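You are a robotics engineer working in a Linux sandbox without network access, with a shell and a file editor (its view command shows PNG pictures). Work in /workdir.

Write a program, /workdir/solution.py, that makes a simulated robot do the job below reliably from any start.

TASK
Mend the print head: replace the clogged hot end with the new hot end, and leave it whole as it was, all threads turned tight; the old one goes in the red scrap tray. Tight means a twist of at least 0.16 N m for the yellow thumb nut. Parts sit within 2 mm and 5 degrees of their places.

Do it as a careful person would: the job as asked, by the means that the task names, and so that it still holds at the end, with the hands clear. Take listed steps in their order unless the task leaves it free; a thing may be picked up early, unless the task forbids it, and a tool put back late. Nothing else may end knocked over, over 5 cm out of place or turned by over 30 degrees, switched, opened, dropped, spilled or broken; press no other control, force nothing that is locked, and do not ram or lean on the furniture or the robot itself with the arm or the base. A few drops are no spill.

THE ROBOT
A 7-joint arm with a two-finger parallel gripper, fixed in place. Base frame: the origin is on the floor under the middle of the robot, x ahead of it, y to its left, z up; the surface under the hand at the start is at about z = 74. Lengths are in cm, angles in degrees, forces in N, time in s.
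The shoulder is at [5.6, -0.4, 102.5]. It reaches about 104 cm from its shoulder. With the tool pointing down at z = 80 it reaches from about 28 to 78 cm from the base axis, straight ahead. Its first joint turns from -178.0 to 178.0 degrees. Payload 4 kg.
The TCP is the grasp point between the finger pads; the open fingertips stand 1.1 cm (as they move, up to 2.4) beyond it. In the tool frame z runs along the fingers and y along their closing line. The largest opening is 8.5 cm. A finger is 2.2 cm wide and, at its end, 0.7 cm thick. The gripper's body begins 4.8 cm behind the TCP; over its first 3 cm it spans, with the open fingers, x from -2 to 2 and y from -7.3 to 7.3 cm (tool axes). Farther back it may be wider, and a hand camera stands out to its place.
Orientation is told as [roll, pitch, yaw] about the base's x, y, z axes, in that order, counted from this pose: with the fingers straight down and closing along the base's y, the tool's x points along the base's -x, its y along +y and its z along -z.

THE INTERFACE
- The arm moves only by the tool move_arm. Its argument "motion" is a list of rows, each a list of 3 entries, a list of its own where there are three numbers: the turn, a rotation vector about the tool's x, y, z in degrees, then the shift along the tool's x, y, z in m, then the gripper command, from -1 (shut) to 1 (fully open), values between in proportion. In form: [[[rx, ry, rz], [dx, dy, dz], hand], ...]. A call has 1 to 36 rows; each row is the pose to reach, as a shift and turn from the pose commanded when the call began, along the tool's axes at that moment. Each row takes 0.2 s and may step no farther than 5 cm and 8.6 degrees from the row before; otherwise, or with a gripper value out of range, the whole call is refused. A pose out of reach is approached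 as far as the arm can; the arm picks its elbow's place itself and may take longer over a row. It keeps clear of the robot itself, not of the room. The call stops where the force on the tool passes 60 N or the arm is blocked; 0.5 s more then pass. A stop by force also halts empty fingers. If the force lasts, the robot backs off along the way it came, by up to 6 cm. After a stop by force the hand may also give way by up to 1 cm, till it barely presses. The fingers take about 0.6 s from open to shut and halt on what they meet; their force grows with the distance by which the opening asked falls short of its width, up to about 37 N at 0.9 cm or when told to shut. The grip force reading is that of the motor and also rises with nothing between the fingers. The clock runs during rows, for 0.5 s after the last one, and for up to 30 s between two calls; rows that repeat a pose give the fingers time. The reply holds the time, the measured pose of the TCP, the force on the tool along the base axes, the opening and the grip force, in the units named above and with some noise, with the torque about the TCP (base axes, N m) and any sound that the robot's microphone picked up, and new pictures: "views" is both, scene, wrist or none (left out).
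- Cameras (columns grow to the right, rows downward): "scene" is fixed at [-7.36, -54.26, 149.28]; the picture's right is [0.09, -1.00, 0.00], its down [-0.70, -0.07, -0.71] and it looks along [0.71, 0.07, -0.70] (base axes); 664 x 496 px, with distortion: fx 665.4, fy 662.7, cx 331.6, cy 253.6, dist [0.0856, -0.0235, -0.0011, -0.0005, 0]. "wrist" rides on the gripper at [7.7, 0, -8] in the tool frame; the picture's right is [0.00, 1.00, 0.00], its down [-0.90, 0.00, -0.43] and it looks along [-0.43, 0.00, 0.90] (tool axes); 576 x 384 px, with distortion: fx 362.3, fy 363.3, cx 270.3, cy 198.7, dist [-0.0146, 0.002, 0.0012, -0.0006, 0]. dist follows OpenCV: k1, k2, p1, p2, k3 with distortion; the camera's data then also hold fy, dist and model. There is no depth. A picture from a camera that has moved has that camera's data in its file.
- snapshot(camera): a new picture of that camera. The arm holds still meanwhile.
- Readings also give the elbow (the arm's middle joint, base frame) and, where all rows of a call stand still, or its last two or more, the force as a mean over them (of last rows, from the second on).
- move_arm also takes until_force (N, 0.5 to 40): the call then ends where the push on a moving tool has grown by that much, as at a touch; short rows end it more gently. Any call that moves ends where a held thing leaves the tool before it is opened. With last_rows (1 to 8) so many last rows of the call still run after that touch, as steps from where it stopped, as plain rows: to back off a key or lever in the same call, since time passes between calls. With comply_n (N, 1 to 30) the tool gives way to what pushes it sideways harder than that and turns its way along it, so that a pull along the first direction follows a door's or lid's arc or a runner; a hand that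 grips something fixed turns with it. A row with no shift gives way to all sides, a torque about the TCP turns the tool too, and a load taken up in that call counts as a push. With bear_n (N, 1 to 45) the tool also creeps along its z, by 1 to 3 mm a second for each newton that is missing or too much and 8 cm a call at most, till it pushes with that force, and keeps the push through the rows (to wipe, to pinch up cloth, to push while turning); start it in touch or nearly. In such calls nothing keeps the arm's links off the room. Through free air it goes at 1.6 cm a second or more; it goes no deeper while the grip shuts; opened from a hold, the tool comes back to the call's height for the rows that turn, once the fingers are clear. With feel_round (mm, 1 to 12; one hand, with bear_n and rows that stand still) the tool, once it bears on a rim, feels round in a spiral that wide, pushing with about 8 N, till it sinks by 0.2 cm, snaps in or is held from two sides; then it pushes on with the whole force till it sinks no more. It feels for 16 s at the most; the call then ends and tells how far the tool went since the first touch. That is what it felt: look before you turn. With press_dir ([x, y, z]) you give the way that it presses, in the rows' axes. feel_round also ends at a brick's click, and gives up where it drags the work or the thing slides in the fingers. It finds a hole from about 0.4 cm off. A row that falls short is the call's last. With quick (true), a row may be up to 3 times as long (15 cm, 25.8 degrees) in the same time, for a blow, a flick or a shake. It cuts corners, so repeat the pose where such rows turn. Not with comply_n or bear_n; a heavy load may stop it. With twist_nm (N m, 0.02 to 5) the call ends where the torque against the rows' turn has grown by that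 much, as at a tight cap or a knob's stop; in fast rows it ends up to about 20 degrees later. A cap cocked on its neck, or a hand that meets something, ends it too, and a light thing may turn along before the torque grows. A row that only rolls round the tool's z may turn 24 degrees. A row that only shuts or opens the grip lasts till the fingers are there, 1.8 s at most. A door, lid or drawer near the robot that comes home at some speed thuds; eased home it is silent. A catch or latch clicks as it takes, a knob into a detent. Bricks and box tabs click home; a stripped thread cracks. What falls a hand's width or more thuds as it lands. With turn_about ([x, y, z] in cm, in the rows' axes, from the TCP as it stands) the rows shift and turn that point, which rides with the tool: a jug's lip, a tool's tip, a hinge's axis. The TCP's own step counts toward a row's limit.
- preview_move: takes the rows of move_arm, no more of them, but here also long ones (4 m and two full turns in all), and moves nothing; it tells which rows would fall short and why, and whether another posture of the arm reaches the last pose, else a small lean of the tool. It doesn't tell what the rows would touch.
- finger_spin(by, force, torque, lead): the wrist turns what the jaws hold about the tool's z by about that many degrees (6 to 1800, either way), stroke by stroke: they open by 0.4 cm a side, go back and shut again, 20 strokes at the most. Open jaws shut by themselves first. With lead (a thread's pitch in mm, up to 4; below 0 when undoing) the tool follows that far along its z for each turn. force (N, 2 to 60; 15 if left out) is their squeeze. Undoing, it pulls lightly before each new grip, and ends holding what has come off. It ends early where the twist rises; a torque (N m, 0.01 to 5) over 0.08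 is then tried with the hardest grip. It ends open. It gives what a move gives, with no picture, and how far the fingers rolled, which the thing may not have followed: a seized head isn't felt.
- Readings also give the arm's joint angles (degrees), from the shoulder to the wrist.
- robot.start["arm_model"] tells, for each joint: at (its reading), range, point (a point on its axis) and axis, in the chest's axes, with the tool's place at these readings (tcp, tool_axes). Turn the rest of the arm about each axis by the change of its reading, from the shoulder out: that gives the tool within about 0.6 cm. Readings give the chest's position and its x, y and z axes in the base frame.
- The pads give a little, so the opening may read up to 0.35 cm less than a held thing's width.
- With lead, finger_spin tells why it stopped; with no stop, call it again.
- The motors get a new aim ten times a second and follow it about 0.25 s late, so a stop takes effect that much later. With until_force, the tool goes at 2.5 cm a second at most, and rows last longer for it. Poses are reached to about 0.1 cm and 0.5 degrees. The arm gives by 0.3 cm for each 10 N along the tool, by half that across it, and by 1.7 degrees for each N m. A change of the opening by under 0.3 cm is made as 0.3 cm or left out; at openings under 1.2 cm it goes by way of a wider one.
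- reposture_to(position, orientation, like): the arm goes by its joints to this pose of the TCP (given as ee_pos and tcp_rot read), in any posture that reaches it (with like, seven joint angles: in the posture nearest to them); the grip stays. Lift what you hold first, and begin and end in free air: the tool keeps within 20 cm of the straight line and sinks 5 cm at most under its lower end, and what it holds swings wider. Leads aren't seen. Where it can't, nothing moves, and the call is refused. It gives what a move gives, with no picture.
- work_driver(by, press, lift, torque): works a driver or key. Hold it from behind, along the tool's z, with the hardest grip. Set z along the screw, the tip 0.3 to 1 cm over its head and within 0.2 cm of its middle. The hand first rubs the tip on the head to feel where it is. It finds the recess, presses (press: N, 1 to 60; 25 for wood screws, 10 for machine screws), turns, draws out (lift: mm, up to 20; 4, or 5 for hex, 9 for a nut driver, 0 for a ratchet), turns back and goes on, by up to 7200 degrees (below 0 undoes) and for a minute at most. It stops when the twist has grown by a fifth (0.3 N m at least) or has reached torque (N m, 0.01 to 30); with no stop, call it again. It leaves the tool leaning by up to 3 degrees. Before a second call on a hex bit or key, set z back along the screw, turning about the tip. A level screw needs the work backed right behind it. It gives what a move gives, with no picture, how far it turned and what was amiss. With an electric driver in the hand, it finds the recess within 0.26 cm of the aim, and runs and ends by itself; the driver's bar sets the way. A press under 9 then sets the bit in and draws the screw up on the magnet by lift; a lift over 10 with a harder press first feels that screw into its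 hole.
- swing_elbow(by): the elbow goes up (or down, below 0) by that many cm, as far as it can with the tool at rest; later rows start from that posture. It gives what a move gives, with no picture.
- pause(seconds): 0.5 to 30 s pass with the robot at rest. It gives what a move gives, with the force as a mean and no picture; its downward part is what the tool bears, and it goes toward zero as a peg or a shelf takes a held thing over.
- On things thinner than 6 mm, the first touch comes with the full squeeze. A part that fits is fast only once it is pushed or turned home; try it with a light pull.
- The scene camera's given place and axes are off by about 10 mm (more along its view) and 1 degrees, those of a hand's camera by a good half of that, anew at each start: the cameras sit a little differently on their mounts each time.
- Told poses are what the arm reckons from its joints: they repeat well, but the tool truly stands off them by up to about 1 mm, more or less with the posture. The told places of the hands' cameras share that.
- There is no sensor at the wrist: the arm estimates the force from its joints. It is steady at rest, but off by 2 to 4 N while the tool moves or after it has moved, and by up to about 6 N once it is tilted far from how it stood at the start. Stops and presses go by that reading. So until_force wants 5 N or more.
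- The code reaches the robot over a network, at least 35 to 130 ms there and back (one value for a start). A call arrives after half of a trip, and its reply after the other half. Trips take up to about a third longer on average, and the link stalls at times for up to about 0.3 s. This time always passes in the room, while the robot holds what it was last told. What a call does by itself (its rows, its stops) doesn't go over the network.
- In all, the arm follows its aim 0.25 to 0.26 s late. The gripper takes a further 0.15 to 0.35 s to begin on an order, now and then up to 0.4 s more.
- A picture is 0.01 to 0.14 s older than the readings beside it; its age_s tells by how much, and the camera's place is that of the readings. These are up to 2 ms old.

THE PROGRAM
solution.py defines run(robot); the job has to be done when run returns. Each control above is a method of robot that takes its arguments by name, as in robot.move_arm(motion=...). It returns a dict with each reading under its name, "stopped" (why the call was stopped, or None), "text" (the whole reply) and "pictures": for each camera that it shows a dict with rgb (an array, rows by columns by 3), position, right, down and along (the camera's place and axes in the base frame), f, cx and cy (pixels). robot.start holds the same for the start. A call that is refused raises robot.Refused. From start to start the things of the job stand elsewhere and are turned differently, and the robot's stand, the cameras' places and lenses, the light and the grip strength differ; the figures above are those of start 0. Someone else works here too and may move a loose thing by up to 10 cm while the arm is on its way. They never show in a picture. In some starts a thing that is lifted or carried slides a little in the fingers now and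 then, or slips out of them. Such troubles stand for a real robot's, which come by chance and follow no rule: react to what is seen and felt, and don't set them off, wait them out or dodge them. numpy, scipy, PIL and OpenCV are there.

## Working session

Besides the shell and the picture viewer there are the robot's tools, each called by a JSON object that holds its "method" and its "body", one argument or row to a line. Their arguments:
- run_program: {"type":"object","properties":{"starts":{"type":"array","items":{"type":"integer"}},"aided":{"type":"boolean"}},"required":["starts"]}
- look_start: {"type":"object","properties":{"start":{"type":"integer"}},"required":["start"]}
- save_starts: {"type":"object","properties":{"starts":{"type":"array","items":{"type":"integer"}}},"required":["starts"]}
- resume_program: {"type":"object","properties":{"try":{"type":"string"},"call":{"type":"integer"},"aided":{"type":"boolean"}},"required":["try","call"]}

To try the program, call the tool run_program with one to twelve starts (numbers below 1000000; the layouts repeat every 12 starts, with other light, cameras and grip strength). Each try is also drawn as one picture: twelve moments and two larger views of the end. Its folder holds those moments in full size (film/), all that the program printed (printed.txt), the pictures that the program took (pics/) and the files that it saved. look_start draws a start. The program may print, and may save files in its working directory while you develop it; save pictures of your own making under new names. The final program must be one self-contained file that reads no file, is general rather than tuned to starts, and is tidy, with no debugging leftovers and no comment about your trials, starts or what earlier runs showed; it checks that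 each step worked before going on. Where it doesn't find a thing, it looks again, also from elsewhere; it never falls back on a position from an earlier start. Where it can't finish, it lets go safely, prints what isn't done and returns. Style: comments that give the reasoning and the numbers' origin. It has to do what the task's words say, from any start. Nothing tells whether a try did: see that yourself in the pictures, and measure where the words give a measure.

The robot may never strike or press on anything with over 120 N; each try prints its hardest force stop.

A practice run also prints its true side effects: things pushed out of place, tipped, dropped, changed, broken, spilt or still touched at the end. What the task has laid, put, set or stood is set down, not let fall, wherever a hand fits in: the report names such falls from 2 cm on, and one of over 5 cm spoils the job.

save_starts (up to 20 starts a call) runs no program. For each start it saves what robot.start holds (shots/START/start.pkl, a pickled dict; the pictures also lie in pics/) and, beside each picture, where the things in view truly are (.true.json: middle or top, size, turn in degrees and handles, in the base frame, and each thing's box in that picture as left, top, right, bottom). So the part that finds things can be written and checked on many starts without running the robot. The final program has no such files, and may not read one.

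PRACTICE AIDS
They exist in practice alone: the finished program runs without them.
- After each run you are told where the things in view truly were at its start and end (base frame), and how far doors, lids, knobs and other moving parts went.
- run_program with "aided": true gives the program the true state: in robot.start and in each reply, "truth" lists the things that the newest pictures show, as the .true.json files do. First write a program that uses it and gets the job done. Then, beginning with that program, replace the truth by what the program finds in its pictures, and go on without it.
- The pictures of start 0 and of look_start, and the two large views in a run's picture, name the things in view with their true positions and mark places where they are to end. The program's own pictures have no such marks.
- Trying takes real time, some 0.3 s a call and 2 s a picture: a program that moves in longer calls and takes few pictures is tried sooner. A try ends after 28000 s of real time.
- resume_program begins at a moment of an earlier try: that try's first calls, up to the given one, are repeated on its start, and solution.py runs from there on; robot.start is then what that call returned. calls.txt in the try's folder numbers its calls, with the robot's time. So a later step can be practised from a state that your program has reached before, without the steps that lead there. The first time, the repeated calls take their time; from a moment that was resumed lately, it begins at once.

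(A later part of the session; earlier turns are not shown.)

```bash
cd /workdir; cat dev/p1*.py dev/p2*.py
```

```text
import itertools
from collections import namedtuple
from contextlib import contextmanager, suppress
from functools import partial

import cv2
import numpy as np
from scipy.ndimage import gaussian_filter1d
from scipy.optimize import least_squares
from scipy.spatial.transform import Rotation

# --------------------------------------------------------------------------------------
# Frames. A pose is a 4 x 4 matrix; lengths are in cm and angles in degrees throughout.
# --------------------------------------------------------------------------------------


def frame(x=0.0, y=0.0, z=0.0, yaw=0.0):
    """An upright pose."""
    c, s = np.cos(np.radians(yaw)), np.sin(np.radians(yaw))
    return np.array([[c, -s, 0, x], [s, c, 0, y], [0, 0, 1, z], [0, 0, 0, 1.0]])


def screw_motion(six):
    """The pose for a shift (three numbers) and a rotation vector (three more)."""
    pose = np.eye(4)
    pose[:3, :3] = cv2.Rodrigues(np.radians(np.array(six[3:], float)))[0]
    pose[:3, 3] = six[:3]
    return pose


def pitched(angle):
    """A turn about y, which tips z toward x."""
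    return screw_motion([0, 0, 0, 0, angle, 0])


def rolled(angle):
    """A turn about x, which tips y toward z."""
    return screw_motion([0, 0, 0, angle, 0, 0])


def six_of(pose):
    """A pose's shift and rotation vector."""
    return np.r_[pose[:3, 3], Rotation.from_matrix(pose[:3, :3]).as_rotvec(degrees=True)]


def carry(pose, points):
    """Points given in the pose's own frame, told in its parent's."""
    return np.asarray(points, float) @ pose[:3, :3].T + pose[:3, 3]


def wrap(angle, period=360.0):
    return (angle + period / 2) % period - period / 2


def yaw_of(pose):
    return np.degrees(np.arctan2(pose[1, 0], pose[0, 0]))


def lean_of(pose):
    """The angle between the pose's z and the vertical."""
    return np.degrees(np.arccos(np.clip(pose[2, 2], -1, 1)))


def upright(pose):
    return frame(*pose[:3, 3], yaw_of(pose))


def level_distance(a, b):
    return np.hypot(a[0] - b[0], a[1] - b[1])


def box(x0, x1, y0, y1, z0, z1):
    return np.array([[x, y, z] for x in (x0, x1) for y in (y0, y1) for z in (z0, z1)], float)


inv = np.linalg.inv
# The tool's axes with the fingers straight down. In an upright "hand" frame, pose @ DOWN
# is the tool: the fingers close along y and the camera stands out toward -x.
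DOWN = np.diag([-1.0, 1.0, -1.0, 1.0])


# --------------------------------------------------------------------------------------
# Seeing. Each part is a set of edges; a pose is found by drawing those edges onto the
# colour steps in one or more pictures.
# --------------------------------------------------------------------------------------

# RGB weights under which the inside of an edge reads higher than its outside.
BRIGHT = np.array([0.33, 0.34, 0.33])
DARK = -BRIGHT
TEAL = np.array([-1.0, 0.6, 0.4])
ORANGE = np.array([0.9, -0.6, -0.3])
YELLOW = np.array([0.35, 0.55, -0.9])
BLUE = np.array([-0.7, 0.0, 0.7])
STEEL = np.array([-0.3, 0.0, 0.9])
GREY = np.array([-1.0, 0.0, 1.3])
WOOD = np.array([0.80, 0.70, 0.53])  # the bench top's colour, to which pictures are balanced

Patch = namedtuple("Patch", "middle area outline")


def told_camera(picture):
    pose = np.eye(4)
    axes = np.array([picture["right"], picture["down"], picture["along"]], float).T
    pose[:3, :3] = Rotation.from_matrix(axes).as_matrix()
    pose[:3, 3] = picture["position"]
    return pose


class View:
    """One picture, colour balanced, with its camera."""

    def __init__(self, picture, pose=None):
        self.pose = told_camera(picture) if pose is None else pose
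        self.lens = np.array([[picture["f"], 0, picture["cx"]],
                              [0, picture.get("fy", picture["f"]), picture["cy"]], [0, 0, 1.0]])
        self.dist = np.array(picture.get("dist", np.zeros(5)), float)
        self.rgb = self.balanced(np.asarray(picture["rgb"], np.float32) / 255)
        self.hidden = np.zeros(self.rgb.shape[:2], np.uint8)

    @staticmethod
    def balanced(rgb):
        """Scales the channels so that the bench top has the same colour in any light."""
        pixels = rgb[::4, ::4].reshape(-1, 3)
        r, g, b = pixels.T + 1e-3
        woody = (b / r > 0.52) & (b / r < 0.85) & (g / r > 0.75) & (g / r < 1.1) & (g > 0.3)
        if woody.mean() < 0.03:
            return rgb
        return rgb * (WOOD / np.median(pixels[woody], axis=0)).astype(np.float32)

    def pixels(self, points, pose=None):
        """Where points of the base frame show, seen from pose (the camera's own by default)."""
        pose = self.pose if pose is None else pose
        local = (np.asarray(points, float) - pose[:3, 3]) @ pose[:3, :3]
        depth = np.maximum(local[..., 2], 0.5)
        x, y = local[..., 0] / depth, local[..., 1] / depth
        k1, k2, p1, p2, k3 = self.dist
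        r2 = np.minimum(x * x + y * y, 1.5)  # the lens formula folds back far outside the picture
        gain = 1 + r2 * (k1 + r2 * (k2 + r2 * k3))
        u = x * gain + 2 * p1 * x * y + p2 * (r2 + 2 * x * x)
        v = y * gain + p1 * (r2 + 2 * y * y) + 2 * p2 * x * y
        return np.stack([u, v], -1) * np.diag(self.lens)[:2] + self.lens[:2, 2]

    def on_level(self, uv, z):
        """Where the rays through these pixels meet the level z."""
        flat = cv2.undistortPoints(np.array(uv, float).reshape(-1, 1, 2), self.lens, self.dist)
        rays = np.c_[flat.reshape(-1, 2), np.ones(len(flat))] @ self.pose[:3, :3].T
        drop = np.minimum(rays[:, 2:], -0.05)
        return self.pose[:3, 3] + rays * (z - self.pose[2, 3]) / drop

    def sample(self, uv, image=None):
        image = self.rgb if image is None else image
        grid = np.asarray(uv, np.float32).reshape(-1, 2)
        padded = np.zeros((-(-len(grid) // 1024) * 1024, 2), np.float32)  # remap wants a 2-D grid
        padded[:len(grid)] = grid
        out = cv2.remap(image, padded.reshape(-1, 1024, 2), None, cv2.INTER_LINEAR,
                        borderMode=cv2.BORDER_REPLICATE)
        return out.reshape(len(padded), -1)[:len(grid)].reshape(uv.shape[:-1] + image.shape[2:])

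    def mask_of(self, solids):
        """The pixels covered by convex solids, each given by its corners in the base frame."""
        mask = np.zeros_like(self.hidden)
        for corners in solids:
            uv = np.clip(self.pixels(corners), -5000, 5000).astype(np.int32)
            cv2.fillConvexPoly(mask, cv2.convexHull(uv), 255)
        return mask

    def paint(self, name):
        """The pixels of one colour. Ratios of channels are used, which shade leaves alone."""
        r, g, b = cv2.split(cv2.GaussianBlur(self.rgb, (0, 0), 0.8) + 0.01)
        tests = {
            "teal": lambda: (r < 0.66 * g) & (b > 0.7 * g) & (b < 1.3 * g) & (g > 0.13),
            "yellow": lambda: (b < 0.47 * g) & (g > 0.76 * r) & (g < 1.1 * r) & (r > 0.3),
            "orange": lambda: (g < 0.56 * r) & (b < 0.78 * g) & (r > 0.3),
            "red": lambda: (g < 0.45 * r) & (b > 0.8 * g) & (b < 0.55 * r) & (r > 0.2),
            "blue": lambda: (b > 1.7 * r) & (b > 1.35 * g) & (b > 0.22),
            "black": lambda: (r < 0.27) & (g < 0.27) & (b < 0.3) & (r < 1.4 * b) & (g < 1.4 * r),
            "burnt": lambda: ((g < 0.2) | (g < 0.58 * r)) & (b < 0.26) & (r < 0.62) & (r > b),
            "steel": lambda: (b > 0.83 * r) & (b < 1.25 * r) & (g > 0.27),
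            "white": lambda: (b > 0.85 * r) & (b < 1.2 * r) & (g > 0.45),
            "bench": lambda: (b > 0.56 * r) & (b < 0.8 * r) & (g > 0.8 * r) & (g < 0.97 * r) & (g > 0.3),
        }
        return tests[name]() & (self.hidden == 0)

    def patches(self, name, z, least):
        """Patches of a colour with their middles and areas (cm2) on the level z, largest first."""
        mask = cv2.morphologyEx(self.paint(name).astype(np.uint8), cv2.MORPH_CLOSE, np.ones((3, 3)))
        found = []
        for outline in cv2.findContours(mask, cv2.RETR_EXTERNAL, cv2.CHAIN_APPROX_NONE)[0]:
            if len(outline) >= 8:
                m = cv2.moments(self.on_level(outline, z)[:, :2].astype(np.float32))
                if m["m00"] > least:
                    middle = np.array([m["m10"] / m["m00"], m["m01"] / m["m00"], z])
                    found.append(Patch(middle, m["m00"], outline))
        return sorted(found, key=lambda patch: -patch.area)

    def shows(self, uv, hidden=None, margin=3):
        rows, columns = self.hidden.shape
        inside = ((uv > margin) & (uv < np.array([columns, rows]) - 1 - margin)).all(-1)
        return inside & (self.sample(uv, self.hidden if hidden is None else hidden) == 0)


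def edges(points, along, outward, colour, weight=1.0):
    """Edge samples as rows: place, direction, way out, RGB weights, and say in the fit."""
    n = len(points)
    columns = [np.broadcast_to(np.asarray(c, float), (n, 3)) for c in (points, along, outward, colour)]
    return np.hstack(columns + [np.full((n, 1), weight)])


def circle(x, y, z, radius, count, colour, weight=1.0):
    angle = (np.arange(count) + 0.5) * 2 * np.pi / count
    out = np.c_[np.cos(angle), np.sin(angle), np.zeros(count)]
    return edges([x, y, z] + radius * out, np.cross([0, 0, 1], out), out, colour, weight)


def line(start, end, count, colour, weight=1.0):
    """A level edge with the inside on its left."""
    way = np.subtract(end, start) / np.linalg.norm(np.subtract(end, start))
    return edges(np.linspace(start, end, count), way, np.cross(way, [0, 0, 1]), colour, weight)


def rectangle(half_x, half_y, z, count, colour, weight=1.0, corner=0.3):
    a, b = half_x - corner, half_y - corner
    return np.vstack([line((-a, -half_y, z), (a, -half_y, z), count, colour, weight),
                      line((half_x, -b, z), (half_x, b, z), count, colour, weight),
                      line((a, half_y, z), (-a, half_y, z), count, colour, weight),
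                      line((-half_x, b, z), (-half_x, -b, z), count, colour, weight)])


def facing(rim, eye):
    """The sine of the angle by which the wall under each edge sample faces the camera."""
    sight = eye - rim[:, :3]
    return (sight * rim[:, 6:9]).sum(1) / np.linalg.norm(sight, axis=1)


def silhouette(rim, z_bottom, eye):
    """A prism's outline: the top rim over hidden walls and the foot of walls that show."""
    rim = rim.copy()
    rim[facing(rim, eye) > 0, 2] = z_bottom
    return rim


def edges_in_picture(view, rim, pose):
    """Pixels and outward unit normals of edge samples."""
    uv = view.pixels(carry(pose, rim[:, :3]))
    along = view.pixels(carry(pose, rim[:, :3] + 0.01 * rim[:, 3:6])) - uv
    out = view.pixels(carry(pose, rim[:, :3] + 0.01 * rim[:, 6:9])) - uv
    normal = along[:, ::-1] * [1, -1] / (np.linalg.norm(along, axis=1, keepdims=True) + 1e-9)
    return uv, normal * np.where((normal * out).sum(1) < 0, -1, 1)[:, None]


def match_edges(view, model, pose, reach, hidden):
    """Seeks each edge sample's colour step within reach pixels across the edge.

    Returns the samples that were found, their pixels and normals, and how many were sought.
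    """
    rim = model(carry(inv(pose), view.pose[:3, 3]))
    uv, normal = edges_in_picture(view, rim, pose)
    seen = view.shows(uv, hidden)
    rim, uv, normal = rim[seen], uv[seen], normal[seen]
    if not len(rim):
        return rim, uv, normal, 0
    steps = np.arange(-reach - 2, reach + 2.01, 0.5)
    across = uv[:, None] + normal[:, None] * steps[:, None]
    along = (normal[:, ::-1] * [1, -1])[:, None]
    colours = sum(view.sample(across + k * along) for k in (-0.8, 0, 0.8)) / 3
    fall = -2 * gaussian_filter1d((colours * rim[:, None, 9:12]).sum(2), 1.4, axis=1, order=1)
    peak = (fall[:, 4:-4] >= fall[:, 3:-5]) & (fall[:, 4:-4] > fall[:, 5:-3])
    nearness = np.exp(-0.5 * (steps[4:-4] / reach) ** 2)
    best = np.argmax(fall[:, 4:-4] * peak * nearness, axis=1)
    rows = np.arange(len(rim))
    before, top, after = (fall[rows, best + k] for k in (3, 4, 5))
    found = peak[rows, best] & (top > 0.012)  # per pixel; the grain stays below this
    shift = steps[best + 4] + 0.25 * (before - after) / np.minimum(before - 2 * top + after, -1e-9)
    return rim[found], (uv + normal * shift[:, None])[found], normal[found], len(rim)


def misses(view, match, pose, camera=None):
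    """How many pixels the matched samples lie off their colour steps."""
    rim, uv, normal, _ = match
    return ((view.pixels(carry(pose, rim[:, :3]), camera) - uv) * normal).sum(1)


def softened(miss, scale):
    """Residuals whose squares sum to Cauchy's loss, so that a wrong match pulls little."""
    return np.sign(miss) * scale * np.sqrt(np.log1p((miss / scale) ** 2))


def fit_pose(views, model, guess, doubt, solids=(), reaches=(6, 4, 2.5, 2)):
    """Refines a part's pose; returns it with the share of its edges that fit within 1 px.

    doubt holds the guess's standard deviations along and about the part's own axes;
    a zero keeps that freedom fixed. solids are things that stand in front of the part.
    """
    doubt = np.asarray(doubt, float)
    masks = [view.hidden | view.mask_of(solids) for view in views]
    change = np.zeros(6)
    for reach in reaches:
        pose = guess @ screw_motion(change * doubt)
        matches = [match_edges(v, model, pose, reach, m) for v, m in zip(views, masks)]

        def residuals(trial):
            moved = guess @ screw_motion(trial * doubt)
            pulls = [softened(misses(v, m, moved), reach / 4) * m[0][:, 12] for v, m in zip(views, matches)]
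            return np.concatenate(pulls + [1.5 * trial])  # neighbouring samples err alike

        change = least_squares(residuals, change, method="lm", max_nfev=100).x
    pose = guess @ screw_motion(change * doubt)
    fitting = sum((abs(misses(v, m, pose)) < 1.0).sum() for v, m in zip(views, matches))
    return pose, fitting / max(sum(m[3] for m in matches), 30)


def search_pose(view, model, guesses, span, step, solids=()):
    """The best of the guessed poses, each shifted over a level grid, and its score.

    The score is the mean colour step across the edges, capped so that no few edges rule.
    """
    hidden = view.hidden | view.mask_of(solids)
    grid = np.arange(-span, span + step / 2, step)
    shifts = np.array([[x, y, 0] for x in grid for y in grid])
    best, best_score = guesses[0], -1.0
    for guess in guesses:
        rim = model(carry(inv(guess), view.pose[:3, 3]))
        rim = rim[np.linspace(0, len(rim) - 1, min(len(rim), 170)).astype(int)]
        normal = edges_in_picture(view, rim, guess)[1]
        uv = view.pixels(carry(guess, rim[:, :3]) + shifts[:, None])
        fall = ((view.sample(uv - 1.8 * normal) - view.sample(uv + 1.8 * normal)) * rim[:, 9:12]).sum(2)
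        seen = view.shows(uv, hidden)
        score = (np.clip(fall, -0.15, 0.15) * seen).sum(1) / np.maximum(seen.sum(1), 0.6 * len(rim)) / 0.15
        if score.max() > best_score:
            best, best_score = frame(*shifts[score.argmax()]) @ guess, score.max()
    return best, best_score
```

```bash
cd /workdir; cat dev/p3*.py dev/p4*.py
```

```text
# --------------------------------------------------------------------------------------
# The parts. Sizes were measured in calibrated close-up pictures. The head's frame lies on
# the bench under its middle, with x away from the nozzle; a flat part's or a nut's lies
# in the middle of its foot, the hot end's in the middle of its fins.
# --------------------------------------------------------------------------------------

STUDS = ((-2.0, 2.0), (2.0, -2.0))
STUD_TOP = 7.55
GRILLE_TOP = 6.9
PLATE_HALF = 6.2
# What stays on the bench: the plate, the carriage, the hot end's saddles and the studs.
FIXTURE = ([box(-PLATE_HALF, PLATE_HALF, -PLATE_HALF, PLATE_HALF, 0, 1.3), box(-4, 4, -3.6, 3.6, 0, 2.0),
            box(-1.9, 2.4, -1.2, 1.2, 0, 4.0)]
           + [box(x - 0.4, x + 0.4, y - 0.4, y + 0.4, 0, STUD_TOP) for x, y in STUDS])
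PITCH = 0.07  # M4
NUT_HEIGHT = 1.5
FIN_RADIUS = 1.1
TRAY_SIZE, TRAY_RIM, TRAY_FLOOR = (11.0, 14.0), 2.8, 0.4
CARD_SLOPE = 2.0  # an A3 sheet whose top stands 26.6 cm high
CORNERS = [(a, b) for a in (-1, 1) for b in (-1, 1)]
BEARINGS = np.array([(np.cos(a), np.sin(a)) for a in np.radians(np.arange(0, 360, 15))])


def placed(model, pose):
    """A model as it shows when it stands at pose within another's frame."""
    def moved(eye):
        rim = model(carry(inv(pose), eye)).copy()
        rim[:, :3] = carry(pose, rim[:, :3])
        rim[:, 3:6], rim[:, 6:9] = rim[:, 3:6] @ pose[:3, :3].T, rim[:, 6:9] @ pose[:3, :3].T
        return rim
    return moved


def unblocked(rim, eye, corners):
    """The edge samples whose line of sight misses the upright box with these corners."""
    sight = eye - rim[:, :3] + 1e-9
    ends = (np.array([corners.min(0), corners.max(0)])[:, None] - rim[:, :3]) / sight
    return rim[np.maximum(ends.min(0).max(1), 0) > ends.max(0).min(1)]


SCREWS = np.vstack([circle(5 * a, 5 * b, 1.31, 0.38, 16, STEEL) for a, b in CORNERS]
                   + [circle(5 * a, 5 * b, 1.33, 0.155, 8, DARK) for a, b in CORNERS])
CARRIAGE = rectangle(4.0, 3.6, 1.91, 14, GREY)
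GRILLE_HOLES = np.vstack([circle(0.6 * i, 0.6 * j, 0.8, 0.22, 8, DARK)
                          for i in range(-3, 4) for j in range(-3, 4) if i * i + j * j <= 10])
FAN_FACE = np.vstack([circle(0, 0, 0.98, 0.86, 40, BRIGHT), circle(0, 0, 1.0, 2.31, 40, 3 * DARK, 0.7)])
SHROUD_FACE = np.vstack([circle(2 * a, 2 * b, 3.055, 0.285, 10, DARK, 0.6) for a, b in CORNERS]
                        + [line((-1.617, -0.42, 3.1), (-1.617, 0.42, 3.1), 8, -ORANGE),
                           line((-1.734, 0.512, 3.1), (-2.277, 0.09, 3.1), 7, -ORANGE),
                           line((-2.277, -0.09, 3.1), (-1.734, -0.512, 3.1), 7, -ORANGE)])


def base_edges(eye):
    """The plate's screws and the grey carriage."""
    return np.vstack([SCREWS, silhouette(CARRIAGE, 1.38, eye)])


def grille_edges(eye):
    return np.vstack([GRILLE_HOLES, silhouette(rectangle(2.5, 2.5, 0.8, 16, TEAL, 0.5), 0, eye)])


def fan_edges(eye):
    return np.vstack([FAN_FACE, silhouette(rectangle(2.5, 2.5, 1.0, 14, DARK), 0, eye)])


def shroud_edges(eye):
    """Its top face; the feet of the two side walls add a cue for its lean."""
    rim = rectangle(2.5, 2.5, 3.1, 14, ORANGE, corner=0.35)
    bore = circle(0, 0, 3.1, 1.4, 36, -ORANGE)
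    near = facing(bore, eye) > 0  # the far half shows the bore's own orange wall
    feet = silhouette(rim, 0, eye)
    feet = feet[(feet[:, 2] == 0) & (abs(feet[:, 1]) > 1.65)]
    return np.vstack([SHROUD_FACE, rim[facing(rim, eye) < 0], bore[near], feet])


def nut_edges(eye):
    """The outline of the eight-lobed knob, which stands on a narrower boss, and its bore."""
    angle = np.arange(64) * 2 * np.pi / 64
    out = np.c_[np.cos(angle), np.sin(angle), np.zeros(64)]
    radius, slope = 1.171 - 0.069 * np.cos(8 * angle), 0.552 * np.sin(8 * angle)
    along = np.cross([0, 0, 1], out) * radius[:, None] + out * slope[:, None]
    rim = edges(out * radius[:, None] + [0, 0, 1.47], along, out, YELLOW)
    clear = abs(facing(rim, eye)) > 0.04  # where the outline changes rims, lobes hide each other
    return np.vstack([silhouette(rim, 0.43, eye)[clear], circle(0, 0, 1.42, 0.32, 10, -YELLOW, 0.4)])


def whole_head_edges(eye):
    """The head as it stands at first, with the lobes of its nuts left out."""
    rim = np.vstack([unblocked(base_edges(eye), eye, box(-2.6, 2.6, -2.6, 2.6, 2, 7)),
                     placed(grille_edges, frame(z=6.1))(eye)])
    for x, y in STUDS:
        rim = unblocked(rim, eye, box(x - 1.15, x + 1.15, y - 1.15, y + 1.15, 7.2, 8.4))
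    return rim


# The hot end as cylinders along x (from, to, radius): sock, fins, flange and collet.
HOT_END = ((-2.74, -1.78, 0.8), (-1.3, 1.3, FIN_RADIUS), (2.3, 2.7, 0.8), (2.7, 3.0, 0.385))


def ring(x, radius, angle, outward, colour, weight=1.0):
    """Edge samples round the x axis; outward gives the way out as (radial, axial)."""
    out = np.c_[np.zeros(len(angle)), np.cos(angle), np.sin(angle)]
    return edges([x, 0, 0] + radius * out, np.cross([1, 0, 0], out),
                 outward[0] * out + [outward[1], 0, 0], colour, weight)


def cylinder_outline(x0, x1, radius, eye, colour, chamfer=0.0):
    toward = np.arctan2(eye[2], eye[1])
    graze = np.arccos(min(radius / np.hypot(*eye[1:]), 1))
    rim = []
    for angle in (toward - graze, toward + graze):
        out = np.array([0, np.cos(angle), np.sin(angle)])
        x = np.linspace(x0 + 0.07, x1 - 0.07, int((x1 - x0) / 0.15) + 3)
        rim.append(edges(np.outer(x, [1, 0, 0]) + radius * out, [1, 0, 0], out, colour))
    half = np.linspace(-0.85, 0.85, 13)
    for x, r, end in ((x0 - chamfer, radius - chamfer, -1), (x1, radius, 1)):
        # A face that shows is outlined by its far half, a hidden one by its near half.
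        arc = np.pi + half * (np.pi - graze) if end * (eye[0] - x) > 0 else half * graze
        rim.append(ring(x, r, toward + arc, (1, end), colour))
    return np.vstack(rim)


def hot_end_edges(eye, sock=BLUE):
    """The sock and the black collet. The steel mirrors the bench and has no outline to trust."""
    rim = np.vstack([cylinder_outline(*HOT_END[0], eye, sock, 0.3), cylinder_outline(*HOT_END[3], eye, DARK)])
    points, sight = rim[:, :3] + 0.04 * rim[:, 6:9], eye - rim[:, :3]
    a, b = (sight[:, 1:] ** 2).sum(1), (points[:, 1:] * sight[:, 1:]).sum(1)
    clear = np.ones(len(rim), bool)
    for x0, x1, radius in HOT_END:  # drop the samples whose line of sight runs through a cylinder
        root = np.sqrt(np.maximum(b * b - a * ((points[:, 1:] ** 2).sum(1) - radius ** 2), 0))
        ends = (np.array([[x0], [x1]]) - points[:, 0]) / (sight[:, 0] + 1e-9)
        enter, leave = np.maximum((-b - root) / a, ends.min(0)), np.minimum((-b + root) / a, ends.max(0))
        clear &= (enter >= leave) | (leave <= 0)
    return rim[clear]


def old_hot_end_edges(eye):
    return hot_end_edges(eye, DARK)


def prism(outline, *levels):
    return np.array([(x, y, z) for x, y in outline for z in levels])


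class Part:
    """A loose part: how it looks, how it is held, and where it belongs and is.

    Rows of six numbers count along and about its own axes.
    """

    model = None  # gives its edges as they show to an eye in its own frame
    hull = None  # the corners of a convex body round it
    patch = None  # the middle of what has its colour
    areas = None  # the least and most of that (cm2) that a picture from above may show
    mark = None  # a point of its face that stands out from what lies 1.2 cm to each side
    period = 360  # the turn after which its outline is the same
    width = None  # between the fingers
    tips = None  # the fingertips' height in its frame as it is put in
    seat_doubt = [0.2, 0.2, 0.2, 2, 2, 3]  # how freely it sits on the head
    hold_doubt = [0.2, 0.1, 0.1, 1, 3, 1.5]  # and in the fingers, whose pads fix its y, roll and yaw
    hold_limit = [0.25, 0.2, 0.25, 3, 4, 5]  # farther off than this, the fingers would be in the way

    def __init__(self, name, colour, seat):
        self.name, self.colour = name, colour
        self.seat = seat  # its pose in the head's frame
        self.hold = frame(z=self.tips + tip_drop(self.width), yaw=180)  # the hand's in its own
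        self.middle = np.array([0, 0, (self.hull[:, 2].min() + self.hull[:, 2].max()) / 2])
        self.mounted = True
        self.pose = None  # where it was last seen or put
        self.spot = None  # a free place for it on the bench

    def bottom(self, pose):
        return carry(pose, self.hull)[:, 2].min()

    def grips(self):
        """Frames in its own along whose y the fingers can close on it, each with its width."""
        return [(frame(*self.middle, turn), self.width) for turn in range(0, 360, self.period)]

    def squared(self, held):
        """Its pose in the hand's frame, without turns that make no difference."""
        return held

    def sits_well(self, held):
        return (abs(six_of(self.hold @ held)) < self.hold_limit).all()


class Layer(Part):
    """One of the 5 x 5 cm parts that are stacked on the studs."""

    areas, period, width = (3.0, 75.0), 90, 5.0

    def __init__(self, name, colour, model, foot, height, tips, mark):
        self.model, self.tips, self.mark = model, tips, mark
        outline = [(a * x, b * y) for a, b in CORNERS for x, y in ((2.5, 2.33), (2.33, 2.5))]
        self.hull, self.patch = prism(outline, 0, height), np.array([0, 0, height / 2])
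        super().__init__(name, colour, frame(z=foot))


class Nut(Part):
    model, period, tips = staticmethod(nut_edges), 45, 0.25
    patch, areas = np.array([0, 0, 0.9]), (1.5, 14.0)
    hull = np.vstack([prism(1.18 * BEARINGS, 0.43, 1.47), prism(0.7 * BEARINGS, 0)])
    width = 2.29  # over two lobes a side
    seat_doubt = [0.03, 0.03, 0.3, 0, 0, 5]
    # Too little of it shows between the fingers to tell a slide along z from one along x.
    # So every slide is read as one along x, and a nut that has slid is taken anew.
    hold_doubt, hold_limit = [0.2, 0.1, 0.02, 0, 0.3, 1.5], [0.12, 0.2, 0.25, 3, 4, 10]

    def __init__(self, name, x, y):
        super().__init__(name, "yellow", frame(x, y, GRILLE_TOP))

    def squared(self, held):
        """Any lobe is as good as another."""
        return min((held @ frame(yaw=turn) for turn in range(0, 360, 45)), key=lambda pose: pose[1, 1])


class HotEnd(Part):
    patch, areas = np.array([-2.4, 0, 0]), (0.6, 6.0)
    hull = np.array([(x, *(radius * way)) for *ends, radius in HOT_END + ((-3.6, -3.1, 0.2),)
                     for x in ends for way in BEARINGS])  # the last piece is the nozzle
    width, tips = 2 * FIN_RADIUS, -0.65
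    seat_doubt = [0.2, 0.2, 0.2, 0, 2, 3]

    def __init__(self, name, colour, model):
        self.model = model
        super().__init__(name, colour, frame(z=3.5))

    def grips(self):
        """Across the fins, from any side; or end to end, where there is no room beside it."""
        across = [(frame(shift) @ rolled(roll) @ frame(yaw=turn), self.width)
                  for shift in np.arange(-3, 4) * 0.6 for roll in range(-24, 25, 12) for turn in (0, 180)]
        return across + [(frame(-0.3, yaw=turn), np.ptp(self.hull[:, 0])) for turn in (-90, 90)]

    def squared(self, held):
        """It is round, so its roll is counted from the fingers."""
        return held @ rolled(-np.degrees(np.arctan2(held[2, 1], held[2, 2])))


# --------------------------------------------------------------------------------------
# The arm. Poses are those of the hand frame: at the TCP, z up along the fingers.
# --------------------------------------------------------------------------------------

FULL_OPENING = 8.5
WRIST_LENGTH = 31.0  # from the TCP up to the wrist's pitch joint (robot.start["arm_model"])
ARM_SPAN = 71.6  # shoulder to that joint, with the elbow still bent by about 25 degrees
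ARM_FOLD = 28.0  # the same with the elbow nearly at its limit
HALF_PAD = 1.1
# How far the hand may tip about its closing line with its fingertips on the bench before
# the camera (below 0) or the other side comes within 1 cm of it.
LEANS = (-41, 51)


class Trouble(Exception):
    """A step didn't work, and trying again hasn't helped."""


class Slipped(Exception):
    """The part is no longer between the fingers."""


def tip_drop(opening):
    """How far the fingertips stand below the TCP.

    They swing on 5.7 cm links, between the 1.1 cm (open) and 2.4 cm that the robot's data give.
    """
    return 2.4 - 5.7 + np.sqrt(5.7 ** 2 - (opening / 2 - 0.62) ** 2)


def finger_boxes(opening):
    """Pads, finger backs and links as boxes in the hand frame."""
    half, tip = opening / 2, -tip_drop(opening)
    one_side = [box(-1.15, 1.15, half, half + 0.8, tip, tip + 3.8),
                box(-1.2, 1.2, half + 0.3, half + 1.7, tip + 1.6, tip + 3.8),
                box(-1.5, 1.5, half, half + 2.6, tip + 3.4, tip + 5.6),
                box(-2.0, 2.0, 0.0, half + 4.0, tip + 5.2, 8.0)]
    return one_side + [corners * [1, -1, 1] for corners in one_side]


def fingertips(hand, opening):
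    """The four inner corners of the fingers' ends."""
    return carry(hand, [(a * HALF_PAD, b * opening / 2, -tip_drop(opening)) for a, b in CORNERS])


def lifted(hand, height):
    """The hand moved up by height, as straight as can be without a shift along its closing line."""
    way = np.array([0, 0, 1]) - hand[2, 1] * hand[:3, 1]
    return frame(*(way * height / way[2])) @ hand


def kept_above(hand, opening, level):
    return lifted(hand, max(level - fingertips(hand, opening)[:, 2].min(), 0))


def laying(held):
    """How a held part is best laid down: its tip from face up, and the hand's lean for that."""
    pitch = np.degrees(np.arctan2(-held[0, 2], held[2, 2]))
    return next((tip, wrap(pitch + tip)) for tip in (0, -90, 90, 180) if LEANS[0] <= wrap(pitch + tip) <= LEANS[1])


def hand_points(opening):
    """Points all over the underside of the hand, with 0.15 cm to spare sideways.

    The three boxes over the fingers are the camera, its counterpart and the wrist.
    """
    points = []
    for corners in finger_boxes(opening) + [box(-10.3, -2, -2.2, 2.2, 6.5, 12), box(2, 7.5, -2.2, 2.2, 8.5, 14),
                                            box(-9, 5, -5, 5, 13, 20)]:
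        low, high = corners.min(0), corners.max(0)
        points += [(x, y, low[2]) for x in np.linspace(low[0] - 0.15, high[0] + 0.15, 7)
                   for y in np.linspace(low[1] - 0.15, high[1] + 0.15, 5)]
    return np.array(points)


class Arm:
    def __init__(self, robot):
        self.robot = robot
        self.read(robot.start)
        self.aim = self.pose.copy()  # the commanded pose, from which the rows of a call count
        self.opening = min(self.width, FULL_OPENING)  # the commanded opening
        self.mount = inv(self.pose) @ told_camera(robot.start["pictures"]["wrist"])
        joint = robot.start["arm_model"]["point"]
        self.shoulder = np.add(robot.start["chest position"], [joint[0][0], joint[0][1], joint[1][2]])

    def read(self, reply):
        self.pose = np.eye(4)
        self.pose[:3, :3] = Rotation.from_euler("xyz", reply["tcp_rot"], degrees=True).as_matrix()
        self.pose[:3, 3] = reply["ee_pos"]
        self.width = reply["gripper_width"]
        self.force = np.array(reply["wrist_force"], float)
        self.reply = reply
        return reply

    def bearing(self, point):
        """The direction of a point from the arm's first joint."""
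        return np.degrees(np.arctan2(point[1] - self.shoulder[1], point[0] - self.shoulder[0]))

    def roll_of(self, pose):
        """About what the last joint reads there: 0 with the camera on the far side."""
        return wrap(yaw_of(pose) - self.bearing(pose[:3, 3]) - 180)

    def stretch(self, pose):
        return np.linalg.norm(carry(pose, [0, 0, WRIST_LENGTH]) - self.shoulder)

    def can_take(self, pose):
        """Whether the hand can stand so just over the bench, with every joint off its limits."""
        pitch, roll = np.degrees(np.arcsin(np.clip(-pose[2, :2], -1, 1)))
        outward = pose[:3, 2] @ frame(yaw=self.bearing(pose[:3, 3]))[:3, 0]  # past 20 degrees the wrist ends
        return (ARM_FOLD < self.stretch(pose) <= ARM_SPAN and abs(self.roll_of(pose)) < 150 and outward < 0.35
                and lean_of(pose) < LEANS[1] and pitch > LEANS[0] and abs(roll) < 35)

    def leaned(self, pose, angle, pivot=(0, 0, 0)):
        """The pose with its top tipped toward the robot, about a point of the hand frame."""
        about = frame(*carry(pose, pivot), self.bearing(pose[:3, 3]))
        return about @ pitched(-angle) @ inv(about) @ pose

    def within_reach(self, pose, pivot=(0, 0, 0)):
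        """The pose, leaned no more than the arm's length asks."""
        for angle in range(0, 46):
            if self.stretch(self.leaned(pose, angle, pivot)) <= ARM_SPAN:
                break
        return self.leaned(pose, angle, pivot)

    def send(self, steps, **options):
        """Runs rows given as shifts and turns in the hand frame; tells whether they all ran."""
        grip = float(np.clip(2 * self.opening / FULL_OPENING - 1, -1, 1))
        flip = np.diag(DOWN)[:3]
        rows = [[(flip * step[3:]).tolist(), (flip * step[:3] / 100).tolist(), grip] for step in steps]
        reply = self.read(self.robot.move_arm(motion=rows, **options))
        self.aim = self.pose.copy() if reply["stopped"] else self.aim @ screw_motion(steps[-1])
        if "left the tool" in (reply["stopped"] or ""):
            raise Slipped
        return not reply["stopped"]

    def move(self, goal, stride=4.0, **options):
        """Goes straight to goal, stride cm a row at most; tells whether it got to the last row.

        The turn takes the way round that keeps the last joint off its limits at 180 degrees.
        """
        start = self.aim
        turn = (self.roll_of(goal) - self.roll_of(start)
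                + wrap(self.bearing(goal[:3, 3]) - self.bearing(start[:3, 3])))
        tip = six_of(inv(frame(yaw=turn) @ start) @ goal)[3:]
        shift = goal[:3, 3] - start[:3, 3]
        count = int(max(np.linalg.norm(shift) / stride, (abs(turn) + np.linalg.norm(tip)) / 8.3)) + 1
        path = []
        for share in np.arange(1, count + 1) / count:
            pose = frame(yaw=turn * share) @ start @ screw_motion(np.r_[0, 0, 0, tip * share])
            pose[:3, 3] = start[:3, 3] + shift * share
            path.append(pose)
        chunk = 20 if abs(turn) > 150 else 36  # a call's rows stay under half a turn
        for first in range(0, count, chunk):
            if not self.send([six_of(inv(self.aim) @ p) for p in path[first:first + chunk]], **options):
                return False
        return True

    def glide(self, goal, stride=4.0):
        """Goes to goal through free air and checks the arrival; False where it was stopped."""
        for _ in range(3):
            if not self.move(goal, stride):
                return False
            miss = six_of(inv(self.aim) @ self.pose)
            near = np.linalg.norm(miss[:3]) < 0.17 and np.linalg.norm(miss[3:]) < 0.8
            # Friction scatters each arrival by about 0.03 cm, so the reckoning of the commanded
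            # pose is drawn only a little toward the reading, unless the two plainly differ.
            self.aim = self.aim @ screw_motion(miss * (0.3 if near else 1.0))
            if near:
                return True
        return np.linalg.norm(miss[:3]) < 0.5

    def rise(self, z, stride=3.0):
        """Goes straight up to the height z, leaning in where the reach ends."""
        if self.aim[2, 3] >= z - 0.05:
            return True
        return self.move(self.within_reach(frame(z=z - self.aim[2, 3]) @ self.aim), stride)

    def travel(self, goal, z, stride=4.0):
        """Up to the height z at least, across, and down to goal."""
        z = max(z, goal[2, 3])
        over = self.within_reach(frame(z=z - goal[2, 3]) @ goal)
        if not self.rise(z, min(stride, 3.0)):
            return False
        if z - goal[2, 3] > 0.05 and not self.move(over, stride):
            return False
        return self.glide(goal, stride)

    def unwind(self, goal):
        """Goes to goal by the joints, into the plain elbow-up posture."""
        like = [self.bearing(goal[:3, 3]), 45, 0, 60, 0, 75, self.roll_of(goal)]
        angles = Rotation.from_matrix(goal[:3, :3]).as_euler("xyz", degrees=True)
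        try:
            self.read(self.robot.reposture_to(position=goal[:3, 3].tolist(), orientation=angles.tolist(),
                                              like=[float(a) for a in like]))
        except self.robot.Refused:
            return self.glide(goal)
        self.aim = self.pose.copy()
        return True

    def settle(self, goal, within=0.04):
        """Goes to goal as nearly as the readings can tell.

        The joints stick on steps under 0.07 cm, so each new try comes down from 0.4 cm above.
        """
        arrived = self.glide(goal, 2.0)
        for _ in range(4):
            if not arrived or np.linalg.norm((self.pose - goal)[:2, 3]) < within:
                break
            self.move(frame(z=0.4) @ goal)
            arrived = self.glide(goal)
        return arrived

    def roll(self, angle, lift=0.0):
        """Turns about the hand's own axis (counter-clockwise from above), rising by lift."""
        count = int(abs(angle) / 23) + 1  # such rows may turn 24 degrees
        return self.send([np.array([0, 0, lift, 0, 0, angle]) * (k + 1) / count for k in range(count)])

    def roll_about(self, axis, angle, lift):
        """The same about the z of a pose in the hand's frame, in two calls of under half a turn."""
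        shares = np.linspace(0, 0.5, int(abs(angle) / 16.6) + 2)[1:]
        steps = [six_of(axis @ frame(z=lift * share, yaw=angle * share) @ inv(axis)) for share in shares]
        return self.send(steps) and self.send(steps)

    def spin_tight(self, torque):
        """Turns a nut on by up to two turns; tells whether the twist rose to torque."""
        reply = self.read(self.robot.finger_spin(by=720, torque=torque, lead=10 * PITCH))
        self.aim, self.opening = self.pose.copy(), self.width
        note('spin', torque, reply["stopped"], reply["fingers rolled"], reply["strokes"])
        return "rose to the torque" in (reply["stopped"] or "")

    def holds(self):
        """Empty fingers go to the opening asked."""
        return self.width > self.opening + 0.2

    def grip(self, opening):
        if opening != self.opening:
            self.opening = opening
            self.send([np.zeros(6)])
        return self.width

    def look(self):
        """A picture of the hand's camera, at rest and with the fingers masked out.

        The camera's pose is taken from the tool's readings, so that what is seen and what
        is commanded share one frame.
        """
        self.send([np.zeros(6)], views="wrist")
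        view = View(self.reply["pictures"]["wrist"], self.pose @ self.mount)
        view.hand = self.pose
        view.hidden = view.mask_of([carry(self.pose, b) for b in finger_boxes(self.width)])
        return view

    def look_from_afar(self):
        return View(self.robot.snapshot(camera="scene")["pictures"]["scene"])
```

```bash
cd /workdir; cat dev/p5*.py
```

```text
# --------------------------------------------------------------------------------------
# Finding things.
# --------------------------------------------------------------------------------------

USUAL_BENCH = 74.0  # from the robot's data; only the first glance rests on it
# The corners of the bench's part in which the hand may work, in the head's frame. The bench
# ends 42 cm in front of the head, and a wall or cabinet may stand 57 cm to its side.
WORK_AREA = ((-40.0, -46.0), (25.0, 46.0))


def glimpse_heads(view):
    """Where teal, yellow and orange lie close together, the likeliest place first.

    The card's drawings have the same colours, but are smaller or lack the orange.
    """
    level = USUAL_BENCH + GRILLE_TOP
    others = [view.patches(name, level, 0.3) for name in ("yellow", "orange")]
    ranked = []
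    for middle, area, _ in view.patches("teal", level, 4.0):
        near = [sum(a for m, a, _ in found if np.linalg.norm(m - middle) < 6.5) for found in others]
        ranked.append((min(area, 20.0) * min(near[0], 12.0) * min(near[1] + 0.5, 12.0), middle))
    return [middle for score, middle in sorted(ranked, key=lambda item: -item[0]) if score > 0]


def spot_head(view, outward):
    """The whole head's pose in a picture from above, with its x nearer to the bearing outward.

    The two nuts give the diagonal, and their known distance gives the depth.
    """
    level = USUAL_BENCH + GRILLE_TOP + 1.0
    eye = view.pose[:3, 3]
    nuts = [patch.middle for patch in view.patches("yellow", level, 2.0) if patch.area < 16]
    grilles = [patch.middle for patch in view.patches("teal", level, 5.0)]
    best, best_share = None, 0.6
    for a, b in ((a, b) for i, a in enumerate(nuts) for b in nuts[:i]):
        middle, span = (a + b) / 2, np.linalg.norm(a - b)
        if not 3.5 < span < 9 or not any(np.linalg.norm(m - middle) < span / 3 for m in grilles):
            continue
        yaw = outward + wrap(np.degrees(np.arctan2(a[1] - b[1], a[0] - b[0])) + 45 - outward, 180)
        scale = np.linalg.norm(np.subtract(*STUDS)) / span
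        guesses = [frame(*(eye + (middle - eye) * scale * k - [0, 0, GRILLE_TOP + 1.0]), yaw + turn)
                   for k in (0.96, 0.98, 1, 1.02, 1.04) for turn in (-4, -2, 0, 2, 4)]
        guess, _ = search_pose(view, whole_head_edges, guesses, 0.45, 0.09)
        pose, share = fit_pose([view], whole_head_edges, guess, [0.3, 0.3, 0.6, 1.5, 1.5, 2], reaches=(4, 3, 2))
        if share > best_share:
            best, best_share = pose, share
    return best


def solve_mount(sightings, mount, head):
    """The camera's place on the hand and the head's pose that agree with all sightings.

    A sighting is (hand in the base frame, camera in the head's frame). Also returns the
    largest disagreement left, in cm at the grille.
    """
    top = frame(z=GRILLE_TOP)

    def unpack(x):
        return mount @ screw_motion(x[:6]), head @ frame(*x[6:])

    def gaps(x):
        new_mount, new_head = unpack(x)
        return np.array([six_of(inv(new_head @ top) @ hand @ new_mount @ inv(camera) @ top)
                         for hand, camera in sightings])

    def residuals(x):
        # A sighting is good to 0.02 cm and 0.1 degrees; the told mount to 0.6 cm and 0.7 degrees.
        return np.r_[(gaps(x) / [0.02, 0.02, 0.02, 0.1, 0.1, 0.1]).ravel(), x[:3] / 0.6, x[3:6] / 0.7]

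    x = least_squares(residuals, np.zeros(10), method="lm").x
    return *unpack(x), np.linalg.norm(gaps(x)[:, :3], axis=1).max()


def glimpse_part(view, part, head, others):
    """The patches of the part's colour and size on the bench, but for those at the points others.

    The card's drawings have the same colours, so all within its white outline is left out.
    """
    white = [patch.outline for patch in view.patches("white", head[2, 3], 30.0)
             if carry(inv(head), patch.middle)[0] > PLATE_HALF + 2]
    card = [cv2.convexHull(np.vstack(white))] if white else []
    found = []
    for patch in view.patches(part.colour, head[2, 3] + 1, part.areas[0]):
        place = carry(inv(head), patch.middle)[:2]
        clashes = ([(outline, view.pixels(patch.middle)) for outline in card]
                   + [(patch.outline, uv) for uv in view.pixels(others)])
        if (patch.area < part.areas[1] and (place > WORK_AREA[0]).all() and (place < WORK_AREA[1]).all()
                and all(cv2.pointPolygonTest(outline, uv.tolist(), False) < 0 for outline, uv in clashes)):
            found.append(patch)
    return found


def follow_patch(views, part, patch):
    """Where the lines of sight to a patch of the first picture meet, and its outline in each."""
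    eye = views[0].pose[:3, 3]
    sight = (eye - patch.middle) / (eye[2] - patch.middle[2])
    points = patch.middle + np.outer(np.arange(-1.5, 11, 0.1), sight)  # up to the studs' tops and more
    others = [view.patches(part.colour, patch.middle[2], part.areas[0]) for view in views[1:]]
    if not all(others):
        return None, None
    gaps = [np.linalg.norm(view.pixels(points)[:, None] - view.pixels([p.middle for p in found]), axis=2)
            for view, found in zip(views[1:], others)]
    worst = np.max([gap.min(1) for gap in gaps], axis=0)
    best = np.argmin(sum(gap.min(1) ** 2 for gap in gaps))
    if worst[best] > 20:  # pixels, about 1 cm
        return None, None
    return points[best], [patch.outline] + [found[gap[best].argmin()].outline for gap, found in zip(gaps, others)]


def level_guess(view, part, point):
    """The best fitting level, face-up pose with the part's patch at point."""
    yaws = yaw_of(part.pose) + np.arange(-part.period / 2, part.period / 2, 4)
    guesses = [frame(*point, yaw) @ frame(*-part.patch) for yaw in yaws]
    if isinstance(part, HotEnd):  # the sock alone looks the same both ways; the steel tells which
        steel, axis = np.uint8(view.paint("steel")), np.outer(np.linspace(-1.1, 2.4, 15), [1, 0, 0])
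        guesses = [g for g in guesses if view.sample(view.pixels(carry(g, axis)).round(), steel).mean() > 0.6]
    return search_pose(view, part.model, guesses, 0.6, 0.1)[0] if guesses else None


def hull_pose(views, outlines, part, point, bench):
    """The pose in which the part's hull fills its outlines, however it lies; good to 0.15 cm or so.

    Outlines are compared by how far they reach in 24 directions, which leaves holes aside.
    """
    reach = np.array([(outline[:, 0] @ BEARINGS.T).max(0) + 0.5 for outline in outlines])
    hull = part.hull - part.patch

    def gaps(points):
        return np.stack([(view.pixels(points) @ BEARINGS.T).max(-2) for view in views], -2) - reach

    def residuals(change, start):
        points = carry(start @ screw_motion(change * [0.1, 0.1, 0.1, 3, 3, 3]), hull)
        over = points[:, 2].min() - bench  # it can't sink in, and is likely to rest on the bench
        return np.r_[softened(gaps(points), 1.5).ravel(), 30 * min(over, 0), softened(15 * over, 2)]

    attitudes = Rotation.random(600, random_state=0).as_matrix()
    costs = (softened(gaps(point + hull @ attitudes.transpose(0, 2, 1)), 3) ** 2).sum((1, 2))
    fits = []
    for attitude in attitudes[np.argsort(costs)[:16]]:
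        start = frame(*point)
        start[:3, :3] = attitude
        fit = least_squares(residuals, np.zeros(6), args=(start,), method="lm", max_nfev=250)
        fits.append((fit.cost, start @ screw_motion(fit.x * [0.1, 0.1, 0.1, 3, 3, 3])))
    pose = min(fits, key=lambda fit: fit[0])[1]
    note('hull', part.name, np.percentile(abs(gaps(carry(pose, hull))), [50, 70, 90]), np.sort([f[0] for f in fits])[[0, 3, 7]])
    if np.percentile(abs(gaps(carry(pose, hull))), 70) > 3.5:
        return None
    return steadied(pose @ frame(*-part.patch), part, bench)


def steadied(pose, part, bench):
    """The pose laid squarely on its nearest face, if that is within 0.25 cm of the bench."""
    if isinstance(part, Nut):  # its hull is round, so its y may as well be level
        pose = pose @ frame(yaw=np.degrees(np.arctan2(pose[2, 1], pose[2, 0])))
    up = pose[2, :3]
    tip = np.cross(np.sign(up) * (abs(up) == abs(up).max()), up)
    square = pose @ frame(*part.patch) @ screw_motion(np.r_[0, 0, 0, np.degrees(tip)]) @ frame(*-part.patch)
    afloat = part.bottom(square) - bench
    if np.linalg.norm(tip) * part.width / 2 > 0.25 or afloat > 0.25:
        return pose
    return frame(z=-afloat) @ square


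def leaning_hot_end(views, part, point, bench):
    """The best pose of a hot end that leans or lies on something, and the share of edges that fit."""
    level, fits = level_guess(views[-1], part, point), [(None, 0.0, 0.0)]
    for angle in range(-32, 33, 8) if level is not None else ():
        guess = level @ frame(*part.patch) @ pitched(angle) @ frame(*-part.patch)
        pose, share = fit_pose(views, part.model, guess, [0.4, 0.4, 0.4, 0, 8, 6], reaches=(6, 4, 3, 2))
        afloat = abs(part.bottom(pose) - bench)  # one end most likely rests on the bench
        note('lean', angle, np.degrees(np.arcsin(pose[2, 0])), share, part.bottom(pose) - bench, carry(pose, [-.3, 0, 0])[2] - bench)
        if abs(pose[2, 0]) > 0.12 or pose[2, 3] > bench + FIN_RADIUS + 0.4:
            fits.append((pose, share, share - min(afloat, 0.4) / 4))
    return max(fits, key=lambda fit: fit[2])[:2]


def shows_mark(views, part, pose):
    """1 where a layer's mark shows at this pose, -1 where it should and doesn't, else 0."""
    if part.mark is None:
        return 0
    points = carry(pose, np.add(part.mark, [[0, 0, 0], [0, 1.2, 0], [0, -1.2, 0]]))
    contrasts = []
    for view in views:
        sight, uv = view.pose[:3, 3] - points[0], view.pixels(points)
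        if sight @ pose[:3, 2] > 0.35 * np.linalg.norm(sight) and view.shows(uv).all():
            red = view.sample(uv)[:, 0] + 0.05
            contrasts.append(min(abs(red[1:] - red[0]) / np.maximum(red[1:], red[0])))
    note(None, 'mark', contrasts)
    return 0 if not contrasts else 1 if np.median(contrasts) > 0.35 else -1


def right_way_round(views, part, pose, flips):
    """Of the ways in which a layer's outline is the same, the one that its mark shows.

    Where that leaves a choice, it is taken to have turned as little as may be.
    """
    ways = [pose @ frame(*part.patch, turn) @ pitched(flip) @ frame(*-part.patch)
            for turn in range(0, 360, 90) for flip in flips]
    if part.mark is None:  # both of its faces are alike
        return max(ways, key=lambda way: (way[2, 2] > -0.1, np.trace(way[:3, :3].T @ part.pose[:3, :3])))
    return max(ways, key=lambda way: (shows_mark(views, part, way), np.trace(way[:3, :3].T @ part.pose[:3, :3])))


def flat_pose(views, part, point, bench):
    """The part's pose if it lies flat and face up at point, good to 0.05 cm, and the share that fits."""
    resting = bench - part.hull[:, 2].min()
    pose = level_guess(views[-1], part, np.r_[point[:2], resting + part.patch[2]])
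    if pose is None:
        return None, 0.0
    for _ in range(2):  # the guess still pulls on the first fit
        pose, share = fit_pose(views, part.model, pose, [0.3, 0.3, 0.3, 0, 0, 4], reaches=(4, 3, 2))
        if isinstance(part, Layer):
            pose = right_way_round(views, part, pose, [0])
    note('flat', part.name, share, pose[2, 3] - resting, point[2] - resting - part.patch[2])
    if abs(pose[2, 3] - resting) > 0.2 or shows_mark(views, part, pose) < 0:  # an upturned nut's knob is 0.4 cm low
        return None, 0.0
    return frame(z=resting - pose[2, 3]) @ pose, share


def spot_part(views, part, patch, bench):
    """The pose of the part behind a patch in the first picture, or None; the others are close-ups.

    Also tells whether it lies flat and face up on the bench.
    """
    point, outlines = follow_patch(views, part, patch)
    if point is None:
        return None, False
    pose, share = flat_pose(views[1:], part, point, bench)
    if isinstance(part, HotEnd):
        leaning, its_share = leaning_hot_end(views[1:], part, point, bench)
        note('leaning', its_share)
        if its_share > max(share + 0.08, 0.55):  # lying flat is the likelier
            return leaning, False
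        return (pose, True) if share > 0.55 else (None, False)
    if share > 0.55:
        return pose, True
    pose = hull_pose(views, outlines, part, point, bench)
    if pose is not None and isinstance(part, Layer):
        pose = right_way_round(views, part, pose, [0, 180])
    return pose, False


def spot_tray(view, bench):
    """The scrap tray's pose, with x across it, from its red outline at the rim's height."""
    mask = cv2.morphologyEx(view.paint("red").astype(np.uint8), cv2.MORPH_CLOSE, np.ones((9, 9)))
    for outline in cv2.findContours(mask, cv2.RETR_EXTERNAL, cv2.CHAIN_APPROX_NONE)[0]:
        if len(outline) > 50:
            middle, (a, b), yaw = cv2.minAreaRect(view.on_level(outline, bench + TRAY_RIM)[:, :2].astype(np.float32))
            note('tray', a, b)
            if abs(min(a, b) - TRAY_SIZE[0]) < 1.3 and abs(max(a, b) - TRAY_SIZE[1]) < 1.3:
                return frame(*middle, bench, yaw if a < b else yaw + 90)
    return None


def steel_in_tray(view, tray):
    """Whether a hot end's fins (4 to 5 cm2 from above) show inside the tray."""
    return any((abs(carry(inv(tray), patch.middle)[:2]) < np.divide(TRAY_SIZE, 2)).all()
               for patch in view.patches("steel", tray[2, 3] + TRAY_FLOOR + FIN_RADIUS, 1.5))


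def spot_card(view, head):
    """The card's foot as a pose (x pointing under the card) and its two ends along y, or None."""
    bench = head[2, 3]
    white = cv2.morphologyEx(view.paint("white").astype(np.uint8), cv2.MORPH_CLOSE, np.ones((5, 5)))
    outlines = [o for o in cv2.findContours(white, cv2.RETR_EXTERNAL, cv2.CHAIN_APPROX_NONE)[0] if len(o) > 60]
    best, longest = None, 8.0  # nothing else that is white has so long a straight edge
    for outline in outlines:
        points = view.on_level(outline, bench)[view.shows(outline[:, 0].astype(float))]
        if len(points) < 40:
            continue
        for turn in np.arange(-35, 35.1, 1.0):
            foot = head @ frame(yaw=turn)
            x, y, _ = carry(inv(foot), points).T
            on = y[x < x.min() + 0.35]
            if np.ptp(on) > longest and len(on) > 5 * np.ptp(on):
                best, longest = (foot @ frame(x.min()), y.min(), y.max()), np.ptp(on)
    return best


class Ground:
    """How high things stand on the bench, as far as the given pictures tell.

    blocks are upright boxes in the head's frame; spared are solids that are to be overlooked.
    """

    def __init__(self, head, blocks, cards, views, spared=()):
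        self.head, self.blocks, self.cards, self.views = head, blocks, cards, views
        self.bare = [np.uint8(view.paint("bench")) | view.mask_of(spared) for view in views]
        self.tall = [np.uint8(view.paint("red") | view.paint("orange")) for view in views]

    def heights(self, points):
        feet = np.c_[points[:, :2], np.full(len(points), self.head[2, 3])]
        heights = np.full(len(points), 3.3)  # the tray's rim and the shroud; also what wasn't seen
        for view, bare, tall in zip(self.views, self.bare, self.tall):
            uv = view.pixels(feet).round()
            seen = np.where(view.sample(uv, bare) > 0, 0, np.where(view.sample(uv, tall) > 0, 3.3, 1.4))
            heights = np.where(view.shows(uv), np.minimum(heights, seen), heights)
        local = carry(inv(self.head), feet)[:, :2]
        heights[abs(local).max(1) < PLATE_HALF] = 0
        for corners in self.blocks:
            over = ((local > corners.min(0)[:2]) & (local < corners.max(0)[:2])).all(1)
            heights = np.maximum(heights, over * corners[:, 2].max())
        for foot, right, left in self.cards:
            x, y, _ = carry(inv(foot), feet).T
            heights = np.maximum(heights, np.minimum(x + 0.5, 14) * CARD_SLOPE * ((y > right - 2) & (y < left + 2)))
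        return heights

    def overlap(self, points):
        """How deep each point is in something that stands on the bench."""
        heights = self.heights(points)
        return np.maximum(self.head[2, 3] + heights + 0.1 - points[:, 2], 0) * (heights > 0)
```

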